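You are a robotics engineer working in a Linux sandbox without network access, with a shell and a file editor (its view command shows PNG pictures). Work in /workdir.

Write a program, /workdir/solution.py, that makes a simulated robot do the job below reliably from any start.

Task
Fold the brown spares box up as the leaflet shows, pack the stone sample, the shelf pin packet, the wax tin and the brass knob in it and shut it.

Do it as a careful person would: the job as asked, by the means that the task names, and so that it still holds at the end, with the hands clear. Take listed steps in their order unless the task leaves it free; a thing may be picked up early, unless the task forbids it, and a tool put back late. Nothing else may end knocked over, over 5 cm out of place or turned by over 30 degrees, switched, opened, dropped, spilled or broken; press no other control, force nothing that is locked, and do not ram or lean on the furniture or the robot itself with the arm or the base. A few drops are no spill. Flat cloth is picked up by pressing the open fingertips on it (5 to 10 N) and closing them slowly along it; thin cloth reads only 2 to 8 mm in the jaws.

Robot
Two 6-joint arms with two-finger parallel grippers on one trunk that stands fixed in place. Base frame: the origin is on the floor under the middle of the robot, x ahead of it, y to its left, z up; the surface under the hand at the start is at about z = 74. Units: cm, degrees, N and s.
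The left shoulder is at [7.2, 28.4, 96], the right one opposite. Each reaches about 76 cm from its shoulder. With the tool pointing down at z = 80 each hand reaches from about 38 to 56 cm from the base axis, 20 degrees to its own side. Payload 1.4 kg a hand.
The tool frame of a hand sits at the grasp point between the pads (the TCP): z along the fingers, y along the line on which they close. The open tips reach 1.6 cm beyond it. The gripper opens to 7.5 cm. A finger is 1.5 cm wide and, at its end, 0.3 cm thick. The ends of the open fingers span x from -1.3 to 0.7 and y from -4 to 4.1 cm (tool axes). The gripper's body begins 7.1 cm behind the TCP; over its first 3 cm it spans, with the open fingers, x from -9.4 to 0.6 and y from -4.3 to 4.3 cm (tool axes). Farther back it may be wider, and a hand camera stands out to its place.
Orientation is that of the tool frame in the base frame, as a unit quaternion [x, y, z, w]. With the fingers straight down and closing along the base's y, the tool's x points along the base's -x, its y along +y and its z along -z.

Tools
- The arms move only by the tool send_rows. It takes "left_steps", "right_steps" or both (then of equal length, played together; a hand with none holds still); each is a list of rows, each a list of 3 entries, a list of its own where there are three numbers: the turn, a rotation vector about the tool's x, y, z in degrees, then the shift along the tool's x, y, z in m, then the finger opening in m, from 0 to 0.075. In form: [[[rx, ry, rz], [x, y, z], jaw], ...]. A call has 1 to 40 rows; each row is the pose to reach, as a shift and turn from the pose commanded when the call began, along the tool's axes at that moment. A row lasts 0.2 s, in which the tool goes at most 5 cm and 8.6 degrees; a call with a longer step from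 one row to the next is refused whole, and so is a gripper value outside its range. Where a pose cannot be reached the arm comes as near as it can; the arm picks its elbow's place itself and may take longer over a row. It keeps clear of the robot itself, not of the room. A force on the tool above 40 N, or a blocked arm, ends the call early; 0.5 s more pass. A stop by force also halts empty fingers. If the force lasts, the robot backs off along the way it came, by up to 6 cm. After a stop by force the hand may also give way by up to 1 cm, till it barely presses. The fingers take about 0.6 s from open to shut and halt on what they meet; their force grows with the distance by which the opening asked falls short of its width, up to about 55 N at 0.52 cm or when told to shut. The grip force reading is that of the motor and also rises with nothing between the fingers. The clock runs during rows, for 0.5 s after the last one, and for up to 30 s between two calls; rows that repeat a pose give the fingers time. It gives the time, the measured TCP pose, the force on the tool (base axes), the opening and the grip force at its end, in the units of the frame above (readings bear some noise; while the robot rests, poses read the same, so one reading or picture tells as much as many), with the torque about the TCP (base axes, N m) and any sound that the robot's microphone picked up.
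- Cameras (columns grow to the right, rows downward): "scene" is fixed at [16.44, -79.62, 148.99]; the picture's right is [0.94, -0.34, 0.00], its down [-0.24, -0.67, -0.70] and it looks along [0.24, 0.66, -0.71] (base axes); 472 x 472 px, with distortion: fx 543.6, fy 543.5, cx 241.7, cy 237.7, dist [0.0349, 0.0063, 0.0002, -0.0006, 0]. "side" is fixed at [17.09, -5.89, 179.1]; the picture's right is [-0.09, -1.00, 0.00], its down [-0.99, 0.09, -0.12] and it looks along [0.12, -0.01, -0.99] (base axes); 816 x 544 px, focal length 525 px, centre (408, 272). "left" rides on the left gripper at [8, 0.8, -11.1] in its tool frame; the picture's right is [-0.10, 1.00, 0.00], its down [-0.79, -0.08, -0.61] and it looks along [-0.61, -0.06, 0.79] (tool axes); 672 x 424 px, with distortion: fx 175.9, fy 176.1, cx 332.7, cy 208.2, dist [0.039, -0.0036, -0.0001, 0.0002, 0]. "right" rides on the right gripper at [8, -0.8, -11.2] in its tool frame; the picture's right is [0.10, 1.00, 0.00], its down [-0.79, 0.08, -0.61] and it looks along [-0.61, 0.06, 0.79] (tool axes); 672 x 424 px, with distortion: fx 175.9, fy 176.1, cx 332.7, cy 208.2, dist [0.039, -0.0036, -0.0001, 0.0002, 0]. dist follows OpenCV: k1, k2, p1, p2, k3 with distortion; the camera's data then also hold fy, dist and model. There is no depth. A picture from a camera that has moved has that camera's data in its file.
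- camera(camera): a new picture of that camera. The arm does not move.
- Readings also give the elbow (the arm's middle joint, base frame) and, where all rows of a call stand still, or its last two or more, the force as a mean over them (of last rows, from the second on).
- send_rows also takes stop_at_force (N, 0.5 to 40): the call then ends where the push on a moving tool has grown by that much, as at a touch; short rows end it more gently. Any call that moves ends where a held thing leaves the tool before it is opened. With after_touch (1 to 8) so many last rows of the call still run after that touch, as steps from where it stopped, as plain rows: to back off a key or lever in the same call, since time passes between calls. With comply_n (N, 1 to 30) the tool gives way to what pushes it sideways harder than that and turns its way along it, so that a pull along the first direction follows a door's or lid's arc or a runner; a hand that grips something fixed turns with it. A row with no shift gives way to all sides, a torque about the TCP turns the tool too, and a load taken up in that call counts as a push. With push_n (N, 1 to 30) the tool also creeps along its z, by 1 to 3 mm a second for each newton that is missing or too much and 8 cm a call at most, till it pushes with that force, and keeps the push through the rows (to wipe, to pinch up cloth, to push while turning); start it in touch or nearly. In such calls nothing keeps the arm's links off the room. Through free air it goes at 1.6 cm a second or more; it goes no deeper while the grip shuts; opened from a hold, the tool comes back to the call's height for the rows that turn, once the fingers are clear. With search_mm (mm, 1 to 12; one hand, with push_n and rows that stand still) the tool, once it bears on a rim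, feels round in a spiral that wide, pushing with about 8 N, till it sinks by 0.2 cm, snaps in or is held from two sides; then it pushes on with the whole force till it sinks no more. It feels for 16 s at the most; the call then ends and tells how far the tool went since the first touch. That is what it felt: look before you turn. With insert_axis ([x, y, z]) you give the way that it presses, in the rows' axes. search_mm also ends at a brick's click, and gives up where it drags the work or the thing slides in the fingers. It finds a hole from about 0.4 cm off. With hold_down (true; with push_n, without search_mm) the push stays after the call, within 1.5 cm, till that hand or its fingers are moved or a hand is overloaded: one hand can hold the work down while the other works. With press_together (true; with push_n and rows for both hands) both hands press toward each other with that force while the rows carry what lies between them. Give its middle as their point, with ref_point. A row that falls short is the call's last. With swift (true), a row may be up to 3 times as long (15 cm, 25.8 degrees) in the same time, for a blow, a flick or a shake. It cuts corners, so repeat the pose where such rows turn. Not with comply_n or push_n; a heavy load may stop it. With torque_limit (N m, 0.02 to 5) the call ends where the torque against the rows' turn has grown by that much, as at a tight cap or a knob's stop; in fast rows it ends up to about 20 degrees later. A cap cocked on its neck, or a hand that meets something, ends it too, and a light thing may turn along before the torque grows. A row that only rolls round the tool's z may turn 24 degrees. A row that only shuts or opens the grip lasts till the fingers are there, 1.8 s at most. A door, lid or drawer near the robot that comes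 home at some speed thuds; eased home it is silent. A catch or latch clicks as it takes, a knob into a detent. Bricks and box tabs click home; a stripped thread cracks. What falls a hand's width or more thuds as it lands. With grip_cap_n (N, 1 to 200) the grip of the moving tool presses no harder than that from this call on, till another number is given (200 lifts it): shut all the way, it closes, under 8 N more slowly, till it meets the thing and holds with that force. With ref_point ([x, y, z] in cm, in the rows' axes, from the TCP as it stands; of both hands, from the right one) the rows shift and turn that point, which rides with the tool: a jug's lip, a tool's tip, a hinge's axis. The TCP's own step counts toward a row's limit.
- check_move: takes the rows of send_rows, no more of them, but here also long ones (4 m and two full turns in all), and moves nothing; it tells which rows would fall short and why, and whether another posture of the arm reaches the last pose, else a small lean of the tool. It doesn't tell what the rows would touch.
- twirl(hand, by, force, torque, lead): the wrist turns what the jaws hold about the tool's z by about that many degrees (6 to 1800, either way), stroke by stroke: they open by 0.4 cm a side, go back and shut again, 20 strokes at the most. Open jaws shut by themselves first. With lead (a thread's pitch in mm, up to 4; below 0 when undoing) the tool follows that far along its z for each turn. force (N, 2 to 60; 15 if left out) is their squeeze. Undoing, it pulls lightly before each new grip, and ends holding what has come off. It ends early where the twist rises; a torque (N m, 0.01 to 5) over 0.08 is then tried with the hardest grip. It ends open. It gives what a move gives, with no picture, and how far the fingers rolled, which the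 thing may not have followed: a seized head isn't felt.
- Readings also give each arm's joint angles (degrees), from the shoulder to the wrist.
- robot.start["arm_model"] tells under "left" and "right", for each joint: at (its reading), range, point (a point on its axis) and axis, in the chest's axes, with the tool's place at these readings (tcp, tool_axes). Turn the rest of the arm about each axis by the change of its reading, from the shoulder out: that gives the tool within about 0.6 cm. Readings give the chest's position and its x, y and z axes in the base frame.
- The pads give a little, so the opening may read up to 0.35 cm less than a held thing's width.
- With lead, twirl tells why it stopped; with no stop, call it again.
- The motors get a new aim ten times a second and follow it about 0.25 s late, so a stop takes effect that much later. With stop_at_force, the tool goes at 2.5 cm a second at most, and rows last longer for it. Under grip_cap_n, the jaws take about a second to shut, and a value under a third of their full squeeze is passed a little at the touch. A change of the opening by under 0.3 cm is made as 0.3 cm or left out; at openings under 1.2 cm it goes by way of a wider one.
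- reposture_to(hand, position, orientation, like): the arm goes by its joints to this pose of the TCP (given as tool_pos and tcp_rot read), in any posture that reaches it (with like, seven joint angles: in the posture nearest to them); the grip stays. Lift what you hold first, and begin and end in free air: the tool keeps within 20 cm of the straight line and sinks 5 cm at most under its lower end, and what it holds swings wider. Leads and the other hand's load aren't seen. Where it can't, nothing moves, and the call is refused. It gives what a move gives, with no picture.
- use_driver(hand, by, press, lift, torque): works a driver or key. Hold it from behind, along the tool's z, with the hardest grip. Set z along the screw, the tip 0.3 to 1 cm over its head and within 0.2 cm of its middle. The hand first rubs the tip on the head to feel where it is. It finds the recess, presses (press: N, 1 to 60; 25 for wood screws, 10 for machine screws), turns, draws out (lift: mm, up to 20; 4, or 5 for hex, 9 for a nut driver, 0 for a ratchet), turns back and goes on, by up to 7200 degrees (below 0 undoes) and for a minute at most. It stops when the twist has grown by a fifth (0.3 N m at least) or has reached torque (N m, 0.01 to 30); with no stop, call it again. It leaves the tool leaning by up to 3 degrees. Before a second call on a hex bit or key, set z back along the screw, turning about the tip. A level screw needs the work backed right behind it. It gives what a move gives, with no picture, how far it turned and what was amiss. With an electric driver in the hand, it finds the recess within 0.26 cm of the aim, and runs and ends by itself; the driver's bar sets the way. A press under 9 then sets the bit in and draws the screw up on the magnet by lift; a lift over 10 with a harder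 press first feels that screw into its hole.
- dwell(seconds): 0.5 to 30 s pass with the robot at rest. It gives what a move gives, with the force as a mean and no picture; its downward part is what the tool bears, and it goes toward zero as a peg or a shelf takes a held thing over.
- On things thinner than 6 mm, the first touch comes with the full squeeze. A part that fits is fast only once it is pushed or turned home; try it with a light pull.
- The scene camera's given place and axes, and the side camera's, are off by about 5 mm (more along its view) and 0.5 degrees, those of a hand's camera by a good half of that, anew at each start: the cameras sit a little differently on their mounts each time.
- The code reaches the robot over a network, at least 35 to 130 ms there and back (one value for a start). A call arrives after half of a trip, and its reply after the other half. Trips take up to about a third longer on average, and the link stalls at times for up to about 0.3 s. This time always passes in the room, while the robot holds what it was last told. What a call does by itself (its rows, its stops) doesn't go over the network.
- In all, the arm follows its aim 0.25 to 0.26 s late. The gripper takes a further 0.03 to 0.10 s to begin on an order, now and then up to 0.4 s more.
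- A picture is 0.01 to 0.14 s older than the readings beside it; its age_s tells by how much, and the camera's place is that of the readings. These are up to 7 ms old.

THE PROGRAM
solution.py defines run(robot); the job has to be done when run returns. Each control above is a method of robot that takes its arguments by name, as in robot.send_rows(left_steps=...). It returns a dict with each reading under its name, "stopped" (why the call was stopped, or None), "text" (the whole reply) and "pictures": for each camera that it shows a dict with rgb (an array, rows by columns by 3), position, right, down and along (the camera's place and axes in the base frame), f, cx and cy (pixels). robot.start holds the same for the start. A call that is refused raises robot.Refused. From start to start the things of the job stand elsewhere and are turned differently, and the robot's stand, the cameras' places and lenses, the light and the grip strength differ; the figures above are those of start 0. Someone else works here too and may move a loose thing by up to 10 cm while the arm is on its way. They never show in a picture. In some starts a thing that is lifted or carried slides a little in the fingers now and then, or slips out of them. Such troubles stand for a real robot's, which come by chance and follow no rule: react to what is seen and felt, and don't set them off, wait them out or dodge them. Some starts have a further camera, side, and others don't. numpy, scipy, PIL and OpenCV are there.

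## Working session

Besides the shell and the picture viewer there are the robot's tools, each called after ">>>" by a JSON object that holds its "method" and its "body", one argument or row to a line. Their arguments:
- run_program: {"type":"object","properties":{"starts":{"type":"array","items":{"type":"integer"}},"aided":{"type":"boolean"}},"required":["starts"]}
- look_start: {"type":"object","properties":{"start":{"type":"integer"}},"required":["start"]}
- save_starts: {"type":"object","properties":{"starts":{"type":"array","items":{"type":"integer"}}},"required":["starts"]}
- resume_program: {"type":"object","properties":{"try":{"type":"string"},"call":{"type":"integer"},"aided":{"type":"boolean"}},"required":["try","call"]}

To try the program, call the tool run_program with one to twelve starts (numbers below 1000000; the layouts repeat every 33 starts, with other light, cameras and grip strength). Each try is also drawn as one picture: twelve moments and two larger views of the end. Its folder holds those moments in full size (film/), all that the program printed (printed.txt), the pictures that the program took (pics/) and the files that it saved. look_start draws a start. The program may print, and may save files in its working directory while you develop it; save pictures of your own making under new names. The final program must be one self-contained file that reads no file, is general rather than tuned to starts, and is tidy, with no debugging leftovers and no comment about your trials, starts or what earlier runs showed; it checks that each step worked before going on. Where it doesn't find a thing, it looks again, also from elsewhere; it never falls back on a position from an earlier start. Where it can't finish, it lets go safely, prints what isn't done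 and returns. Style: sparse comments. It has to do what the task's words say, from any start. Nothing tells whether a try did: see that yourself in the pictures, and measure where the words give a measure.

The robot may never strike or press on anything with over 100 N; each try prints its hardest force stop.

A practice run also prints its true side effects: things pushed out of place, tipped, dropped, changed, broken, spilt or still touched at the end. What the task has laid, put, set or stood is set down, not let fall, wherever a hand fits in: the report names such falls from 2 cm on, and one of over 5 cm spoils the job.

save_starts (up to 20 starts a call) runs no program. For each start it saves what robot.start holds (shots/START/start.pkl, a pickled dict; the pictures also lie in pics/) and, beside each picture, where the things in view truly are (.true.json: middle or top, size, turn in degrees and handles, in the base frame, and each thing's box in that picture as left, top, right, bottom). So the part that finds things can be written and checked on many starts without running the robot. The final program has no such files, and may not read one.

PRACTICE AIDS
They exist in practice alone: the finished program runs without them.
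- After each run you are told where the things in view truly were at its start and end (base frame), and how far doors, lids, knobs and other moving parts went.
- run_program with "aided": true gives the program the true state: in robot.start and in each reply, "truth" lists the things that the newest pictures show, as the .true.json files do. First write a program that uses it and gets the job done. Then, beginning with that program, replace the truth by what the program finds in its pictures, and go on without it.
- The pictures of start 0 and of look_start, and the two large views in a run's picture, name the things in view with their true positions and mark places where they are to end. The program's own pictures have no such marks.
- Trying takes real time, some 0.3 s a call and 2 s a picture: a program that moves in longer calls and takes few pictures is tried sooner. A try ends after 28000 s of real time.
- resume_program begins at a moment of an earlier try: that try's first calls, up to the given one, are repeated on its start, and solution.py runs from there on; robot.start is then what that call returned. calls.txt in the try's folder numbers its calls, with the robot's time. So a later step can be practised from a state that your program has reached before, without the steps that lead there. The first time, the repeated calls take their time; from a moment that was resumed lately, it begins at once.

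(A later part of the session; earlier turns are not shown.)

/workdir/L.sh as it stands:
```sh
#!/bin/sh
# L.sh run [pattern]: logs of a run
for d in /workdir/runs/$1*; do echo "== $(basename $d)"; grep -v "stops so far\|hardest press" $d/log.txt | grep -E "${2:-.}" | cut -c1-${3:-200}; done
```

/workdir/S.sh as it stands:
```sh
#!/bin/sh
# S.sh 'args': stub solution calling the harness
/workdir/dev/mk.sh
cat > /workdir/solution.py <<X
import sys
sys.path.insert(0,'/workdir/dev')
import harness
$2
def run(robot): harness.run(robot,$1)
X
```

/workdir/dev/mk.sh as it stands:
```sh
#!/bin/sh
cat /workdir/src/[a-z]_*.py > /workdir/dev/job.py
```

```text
truly, at the start (base frame, cm): brown spares box middle [33.3, 3.6, 74.1], turned -115.0 degrees; stone sample middle [47.3, 35.6, 74.9], turned -44.0 degrees; brown spares box inside top [33.4, 3.6, 74.2], turned -115.0 degrees; shelf pin packet middle [57.5, 18.6, 74.9], turned 176.0 degrees; wax tin middle [49.4, -14.5, 75.1], turned -12.0 degrees; brass knob middle [31.3, -22.6, 75.0], turned -16.0 degrees; brown spares box right side middle [27.9, -7.9, 74.1], turned to 0.0 degrees (shut 90.0, open 0.0); brown spares box right back ear middle [36.6, -11.9, 74.1], turned to 0.0 degrees (shut 90.0, open 0.0); brown spares box left front ear middle [29.8, 19.2, 74.1], turned to -0.0 degrees (shut 90.0, open 0.0); brown spares box right front ear middle [19.2, -3.9, 74.1], turned to 0.0 degrees (shut 90.0, open 0.0); brown spares box back wall middle [42.0, -0.4, 74.1], turned to -0.0 degrees (shut 90.0, open 0.0); brown spares box right lid wing middle [45.7, -15.1, 74.1], turned to 0.0 degrees (shut 90.0, open 0.0); brown spares box left side middle [38.6, 15.2, 74.1], turned to -0.0 degrees (shut 90.0, open 0.0);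 brown spares box front wall middle [24.6, 7.6, 74.1], turned to -0.0 degrees (shut 90.0, open 0.0); brown spares box wall top middle [22.0, 8.8, 74.1], turned to -0.0 degrees (shut 90.0, open 0.0); brown spares box inner wall middle [19.5, 10.0, 74.1], turned to -0.0 degrees (shut 90.0, open 0.0)
truly, at the end (base frame, cm): brown spares box middle [39.6, 0.0, 74.1], turned -91.0 degrees; stone sample middle [41.9, 4.6, 75.1], turned 179.0 degrees; brown spares box inside top [39.8, 0.0, 74.2], turned -91.0 degrees; shelf pin packet middle [36.5, -3.6, 75.1], turned -92.0 degrees; brown spares box right side middle [39.4, -10.1, 76.7], turned to 89.4 degrees (shut 90.0, open 0.0); brown spares box left side middle [39.9, 10.1, 76.7], turned to 89.5 degrees (shut 90.0, open 0.0); brown spares box left lid wing middle [40.0, 9.7, 77.0], turned to 93.3 degrees (shut 90.0, open 0.0); brown spares box left front ear middle [33.1, 7.4, 76.7], turned to 89.6 degrees (shut 90.0, open 0.0); brown spares box right front ear middle [32.7, -7.0, 76.7], turned to 89.6 degrees (shut 90.0, open 0.0); brown spares box right back ear middle [46.2, -7.5, 76.7], turned to 89.6 degrees (shut 90.0, open 0.0); brown spares box left back ear middle [46.6, 7.2, 76.7], turned to 89.6 degrees (shut 90.0, open 0.0); brown spares box wall top middle [32.9, 0.2, 79.3], turned to 89.6 degrees (shut 90.0, open 0.0); brown spares box lid middle [40.0, 0.0, 79.0], turned to 92.8 degrees (shut 90.0, open 0.0); brown spares box inner wall middle [33.2, 0.2, 76.7], turned to 89.6 degrees (shut 90.0, open 0.0); brown spares box front wall middle [32.7, 0.2, 76.7], turned to 89.5 degrees (shut 90.0, open 0.0); brown spares box lid flap middle [33.4, 0.2, 76.5], turned to 87.4 degrees (shut 90.0, open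 0.0)
truly, parts that move: brown spares box right side turns from 90 (shut) to 0 (open) degrees: 0 at the start, 0 to 149.2 on the way, 89.4 at the end; brown spares box right back ear turns from 90 (shut) to 0 (open) degrees: 0 at the start, -27.7 to 145.8 on the way, 89.6 at the end; brown spares box left front ear turns from 90 (shut) to 0 (open) degrees: -0 at the start, -29.9 to 145.3 on the way, 89.6 at the end; brown spares box right front ear turns from 90 (shut) to 0 (open) degrees: 0 at the start, -27.7 to 145.8 on the way, 89.6 at the end; brown spares box back wall turns from 90 (shut) to 0 (open) degrees: -0 at the start, -2.1 to 90.5 on the way, 89.9 at the end; brown spares box right lid wing turns from 90 (shut) to 0 (open) degrees: 0 at the start, 0 to 166.8 on the way, 97.2 at the end; brown spares box left side turns from 90 (shut) to 0 (open) degrees: -0 at the start, -0 to 150.6 on the way, 89.5 at the end; brown spares box front wall turns from 90 (shut) to 0 (open) degrees: -0 at the start, -0 to 90.5 on the way, 89.5 at the end
The box is folded, packed and shut.

start 75: the program ran to its end; ended at 812 s after 422 calls; force stops 0; side effects: none; picture: runs/076_start75/film.png
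truly, at the start (base frame, cm): brown spares box middle [35.0, 4.2, 74.1], turned -84.0 degrees; stone sample middle [36.4, 33.1, 74.9], turned 116.0 degrees; brown spares box inside top [35.1, 4.2, 74.2], turned -84.0 degrees; shelf pin packet middle [57.3, 35.0, 74.9], turned -136.0 degrees; wax tin middle [51.2, -17.7, 74.9], turned -73.0 degrees; brass knob middle [47.9, -29.1, 75.0], turned 46.0 degrees; brown spares box left side middle [33.6, 16.8, 74.1], turned to 0.0 degrees (shut 90.0, open 0.0); brown spares box left front ear middle [24.0, 15.8, 74.1], turned to -0.0 degrees (shut 90.0, open 0.0); brown spares box front wall middle [25.4, 3.2, 74.1], turned to -0.0 degrees (shut 90.0, open 0.0); brown spares box left back ear middle [43.1, 17.8, 74.1], turned to 0.0 degrees (shut 90.0, open 0.0); brown spares box wall top middle [22.6, 2.9, 74.1], turned to -0.0 degrees (shut 90.0, open 0.0); brown spares box inner wall middle [19.8, 2.6, 74.1], turned to -0.0 degrees (shut 90.0, open 0.0); brown spares box back wall middle [44.5, 5.2, 74.1], turned to -0.0 degrees (shut 90.0, open 0.0); brown spares box left lid wing middle [52.7, 17.9, 74.1], turned to 0.0 degrees (shut 90.0, open 0.0); brown spares box right side middle [36.3, -8.4, 74.1], turned to 0.0 degrees (shut 90.0, open 0.0); brown spares box right front ear middle [26.7, -9.4, 74.1], turned to -0.0 degrees (shut 90.0, open 0.0)
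truly, at the end (base frame, cm): brown spares box middle [38.1, -0.3, 74.1], turned -91.0 degrees; stone sample middle [40.3, 4.1, 75.1], turned -1.0 degrees; brown spares box inside top [38.2, -0.3, 74.2], turned -91.0 degrees; shelf pin packet middle [35.2, 4.6, 75.1], turned 89.0 degrees; wax tin middle [39.9, -5.8, 75.1], turned 68.0 degrees; brass knob middle [35.2, -5.6, 75.2], turned 45.0 degrees; brown spares box right side middle [37.8, -10.4, 76.7], turned to 89.4 degrees (shut 90.0, open 0.0); brown spares box left side middle [38.3, 9.8, 76.7], turned to 89.4 degrees (shut 90.0, open 0.0); brown spares box right lid wing middle [38.0, -9.8, 77.0], turned to 96.0 degrees (shut 90.0, open 0.0); brown spares box left lid wing middle [38.4, 9.2, 77.0], turned to 96.3 degrees (shut 90.0, open 0.0); brown spares box left front ear middle [31.5, 7.0, 76.7], turned to 89.6 degrees (shut 90.0, open 0.0); brown spares box right front ear middle [31.2, -7.4, 76.7], turned to 89.6 degrees (shut 90.0, open 0.0); brown spares box right back ear middle [44.6, -7.8, 76.7], turned to 89.6 degrees (shut 90.0, open 0.0); brown spares box left back ear middle [45.0, 6.9, 76.7], turned to 89.6 degrees (shut 90.0, open 0.0); brown spares box wall top middle [31.3, -0.2, 79.3], turned to 90.2 degrees (shut 90.0, open 0.0); brown spares box lid middle [38.4, -0.3, 79.0], turned to 92.7 degrees (shut 90.0, open 0.0)
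truly, parts that move: brown spares box left side turns from 90 (shut) to 0 (open) degrees: 0 at the start, 0 to 149.9 on the way, 89.4 at the end; brown spares box left front ear turns from 90 (shut) to 0 (open) degrees: -0 at the start, -27.7 to 145.6 on the way, 89.6 at the end; brown spares box front wall turns from 90 (shut) to 0 (open) degrees: -0 at the start, -0 to 90.5 on the way, 89.5 at the end; brown spares box left back ear turns from 90 (shut) to 0 (open) degrees: 0 at the start, -27.7 to 146.4 on the way, 89.6 at the end; brown spares box wall top turns from 90 (shut) to 0 (open) degrees: -0 at the start, -0 to 138.2 on the way, 90.2 at the end; brown spares box inner wall turns from 90 (shut) to 0 (open) degrees: -0 at the start, -0 to 102.8 on the way, 89 at the end; brown spares box back wall turns from 90 (shut) to 0 (open) degrees: -0 at the start, -2.1 to 90.5 on the way, 90 at the end; brown spares box left lid wing turns from 90 (shut) to 0 (open) degrees: 0 at the start, 0 to 165.7 on the way, 96.3 at the end
The box is folded, packed and shut.

start 76: the program ran to its end; ended at 910 s after 474 calls; force stops 0; side effects: none; picture: runs/076_start76/film.png
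truly, at the start (base frame, cm): brown spares box middle [33.6, 3.0, 74.1], turned -101.0 degrees; stone sample middle [27.0, 35.0, 74.9], turned -80.0 degrees; brown spares box inside top [33.7, 3.0, 74.2], turned -101.0 degrees; shelf pin packet middle [49.8, 18.5, 74.9], turned 89.0 degrees; wax tin middle [35.2, -23.2, 74.9], turned 131.0 degrees; brass knob middle [23.8, -21.8, 75.0], turned -98.0 degrees; brown spares box left front ear middle [26.6, 17.3, 74.1], turned to -0.0 degrees (shut 90.0, open 0.0); brown spares box left side middle [36.1, 15.4, 74.1], turned to 0.0 degrees (shut 90.0, open 0.0); brown spares box right front ear middle [21.6, -7.5, 74.1], turned to -0.0 degrees (shut 90.0, open 0.0); brown spares box right side middle [31.1, -9.5, 74.1], turned to 0.0 degrees (shut 90.0, open 0.0); brown spares box front wall middle [24.2, 4.9, 74.1], turned to -0.0 degrees (shut 90.0, open 0.0); brown spares box wall top middle [21.4, 5.4, 74.1], turned to -0.0 degrees (shut 90.0, open 0.0); brown spares box inner wall middle [18.7, 6.0, 74.1], turned to -0.0 degrees (shut 90.0, open 0.0); brown spares box left back ear middle [45.4, 13.5, 74.1], turned to 0.0 degrees (shut 90.0, open 0.0); brown spares box right back ear middle [40.4, -11.3, 74.1], turned to 0.0 degrees (shut 90.0, open 0.0); brown spares box back wall middle [43.0, 1.1, 74.1], turned to -0.0 degrees (shut 90.0, open 0.0)
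truly, at the end (base frame, cm): brown spares box middle [38.8, -0.1, 74.1], turned -89.0 degrees; stone sample middle [40.8, 4.3, 75.1], turned 180.0 degrees; brown spares box inside top [39.0, -0.1, 74.2], turned -89.0 degrees; shelf pin packet middle [35.8, 4.9, 75.1], turned 89.0 degrees; wax tin middle [41.2, -5.0, 75.1], turned -149.0 degrees; brass knob middle [36.0, -5.4, 75.2], turned -117.0 degrees; brown spares box right side middle [39.0, -10.2, 76.7], turned to 89.4 degrees (shut 90.0, open 0.0); brown spares box left side middle [38.7, 10.1, 76.7], turned to 89.4 degrees (shut 90.0, open 0.0); brown spares box left lid wing middle [38.8, 9.5, 77.0], turned to 96.7 degrees (shut 90.0, open 0.0); brown spares box right front ear middle [32.2, -7.3, 76.7], turned to 89.6 degrees (shut 90.0, open 0.0); brown spares box left front ear middle [32.0, 7.1, 76.7], turned to 89.6 degrees (shut 90.0, open 0.0); brown spares box left back ear middle [45.5, 7.4, 76.7], turned to 89.6 degrees (shut 90.0, open 0.0); brown spares box wall top middle [32.1, -0.1, 79.3], turned to 90.6 degrees (shut 90.0, open 0.0); brown spares box lid middle [39.2, -0.1, 79.0], turned to 92.7 degrees (shut 90.0, open 0.0); brown spares box inner wall middle [32.4, -0.1, 76.7], turned to 88.6 degrees (shut 90.0, open 0.0); brown spares box front wall middle [31.9, -0.1, 76.7], turned to 89.5 degrees (shut 90.0, open 0.0)
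truly, parts that move: brown spares box left front ear turns from 90 (shut) to 0 (open) degrees: -0 at the start, -27.7 to 145.3 on the way, 89.6 at the end; brown spares box left side turns from 90 (shut) to 0 (open) degrees: 0 at the start, 0 to 149.2 on the way, 89.4 at the end; brown spares box right front ear turns from 90 (shut) to 0 (open) degrees: -0 at the start, -27.7 to 146.2 on the way, 89.6 at the end; brown spares box right side turns from 90 (shut) to 0 (open) degrees: 0 at the start, 0 to 150.1 on the way, 89.4 at the end; brown spares box front wall turns from 90 (shut) to 0 (open) degrees: -0 at the start, -0 to 90.6 on the way, 89.5 at the end; brown spares box wall top turns from 90 (shut) to 0 (open) degrees: -0 at the start, -0 to 135.5 on the way, 90.6 at the end; brown spares box inner wall turns from 90 (shut) to 0 (open) degrees: -0 at the start, -0 to 105.6 on the way, 88.6 at the end; brown spares box left back ear turns from 90 (shut) to 0 (open) degrees: 0 at the start, -27.7 to 146.6 on the way, 89.6 at the end
the box slides away under the push
The box is folded, packed and shut.

start 77: the program ran to its end; ended at 904 s after 468 calls; force stops 0; side effects: none; picture: runs/076_start77/film.png
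truly, at the start (base frame, cm): brown spares box middle [42.8, -4.7, 74.1], turned -81.0 degrees; stone sample middle [50.8, 18.4, 74.9], turned 60.0 degrees; brown spares box inside top [42.9, -4.7, 74.2], turned -81.0 degrees; shelf pin packet middle [63.8, 26.4, 74.9], turned -52.0 degrees; wax tin middle [48.3, -38.4, 74.9], turned -92.0 degrees; brass knob middle [52.1, -28.8, 75.0], turned 164.0 degrees; brown spares box right front ear middle [35.4, -18.8, 74.1], turned to -0.0 degrees (shut 90.0, open 0.0); brown spares box inner wall middle [27.8, -7.2, 74.1], turned to -0.0 degrees (shut 90.0, open 0.0); brown spares box wall top middle [30.6, -6.8, 74.1], turned to -0.0 degrees (shut 90.0, open 0.0); brown spares box front wall middle [33.4, -6.3, 74.1], turned to -0.0 degrees (shut 90.0, open 0.0); brown spares box right side middle [44.9, -17.3, 74.1], turned to 0.0 degrees (shut 90.0, open 0.0); brown spares box left front ear middle [31.3, 6.2, 74.1], turned to -0.0 degrees (shut 90.0, open 0.0); brown spares box right back ear middle [54.3, -15.7, 74.1], turned to 0.0 degrees (shut 90.0, open 0.0); brown spares box left side middle [40.8, 7.8, 74.1], turned to 0.0 degrees (shut 90.0, open 0.0); brown spares box back wall middle [52.3, -3.2, 74.1], turned to -0.0 degrees (shut 90.0, open 0.0); brown spares box left back ear middle [50.1, 9.3, 74.1], turned to 0.0 degrees (shut 90.0, open 0.0)
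truly, at the end (base frame, cm): brown spares box middle [38.7, -0.8, 74.1], turned -91.0 degrees; stone sample middle [41.2, 3.6, 75.1], turned -2.0 degrees; brown spares box inside top [38.8, -0.8, 74.2], turned -91.0 degrees; shelf pin packet middle [35.8, 4.5, 75.1], turned -92.0 degrees; wax tin middle [40.9, -6.2, 75.1], turned 13.0 degrees; brass knob middle [35.4, -6.2, 75.2], turned -141.0 degrees; brown spares box right side middle [38.5, -11.0, 76.7], turned to 89.4 degrees (shut 90.0, open 0.0); brown spares box right lid wing middle [38.6, -10.4, 77.0], turned to 95.9 degrees (shut 90.0, open 0.0); brown spares box left side middle [39.0, 9.3, 76.7], turned to 89.4 degrees (shut 90.0, open 0.0); brown spares box left lid wing middle [39.0, 8.7, 77.0], turned to 96.2 degrees (shut 90.0, open 0.0); brown spares box right front ear middle [31.8, -7.9, 76.7], turned to 89.6 degrees (shut 90.0, open 0.0); brown spares box left front ear middle [32.1, 6.5, 76.7], turned to 89.6 degrees (shut 90.0, open 0.0); brown spares box right back ear middle [45.3, -8.3, 76.7], turned to 89.6 degrees (shut 90.0, open 0.0); brown spares box left back ear middle [45.6, 6.4, 76.7], turned to 89.6 degrees (shut 90.0, open 0.0); brown spares box wall top middle [32.0, -0.7, 79.3], turned to 90.4 degrees (shut 90.0, open 0.0); brown spares box lid middle [39.1, -0.8, 79.0], turned to 92.7 degrees (shut 90.0, open 0.0)
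truly, parts that move: brown spares box right front ear turns from 90 (shut) to 0 (open) degrees: -0 at the start, -28 to 145.4 on the way, 89.6 at the end; brown spares box inner wall turns from 90 (shut) to 0 (open) degrees: -0 at the start, -0 to 105.5 on the way, 88.8 at the end; brown spares box wall top turns from 90 (shut) to 0 (open) degrees: -0 at the start, -0 to 137.6 on the way, 90.4 at the end; brown spares box front wall turns from 90 (shut) to 0 (open) degrees: -0 at the start, -0.1 to 90.5 on the way, 89.5 at the end; brown spares box right side turns from 90 (shut) to 0 (open) degrees: 0 at the start, 0 to 150.3 on the way, 89.4 at the end; brown spares box left front ear turns from 90 (shut) to 0 (open) degrees: -0 at the start, -27.7 to 145.5 on the way, 89.6 at the end; brown spares box right back ear turns from 90 (shut) to 0 (open) degrees: 0 at the start, -28 to 144.3 on the way, 89.6 at the end; brown spares box left side turns from 90 (shut) to 0 (open) degrees: 0 at the start, 0 to 149.7 on the way, 89.4 at the end
The box is folded, packed and shut.
```

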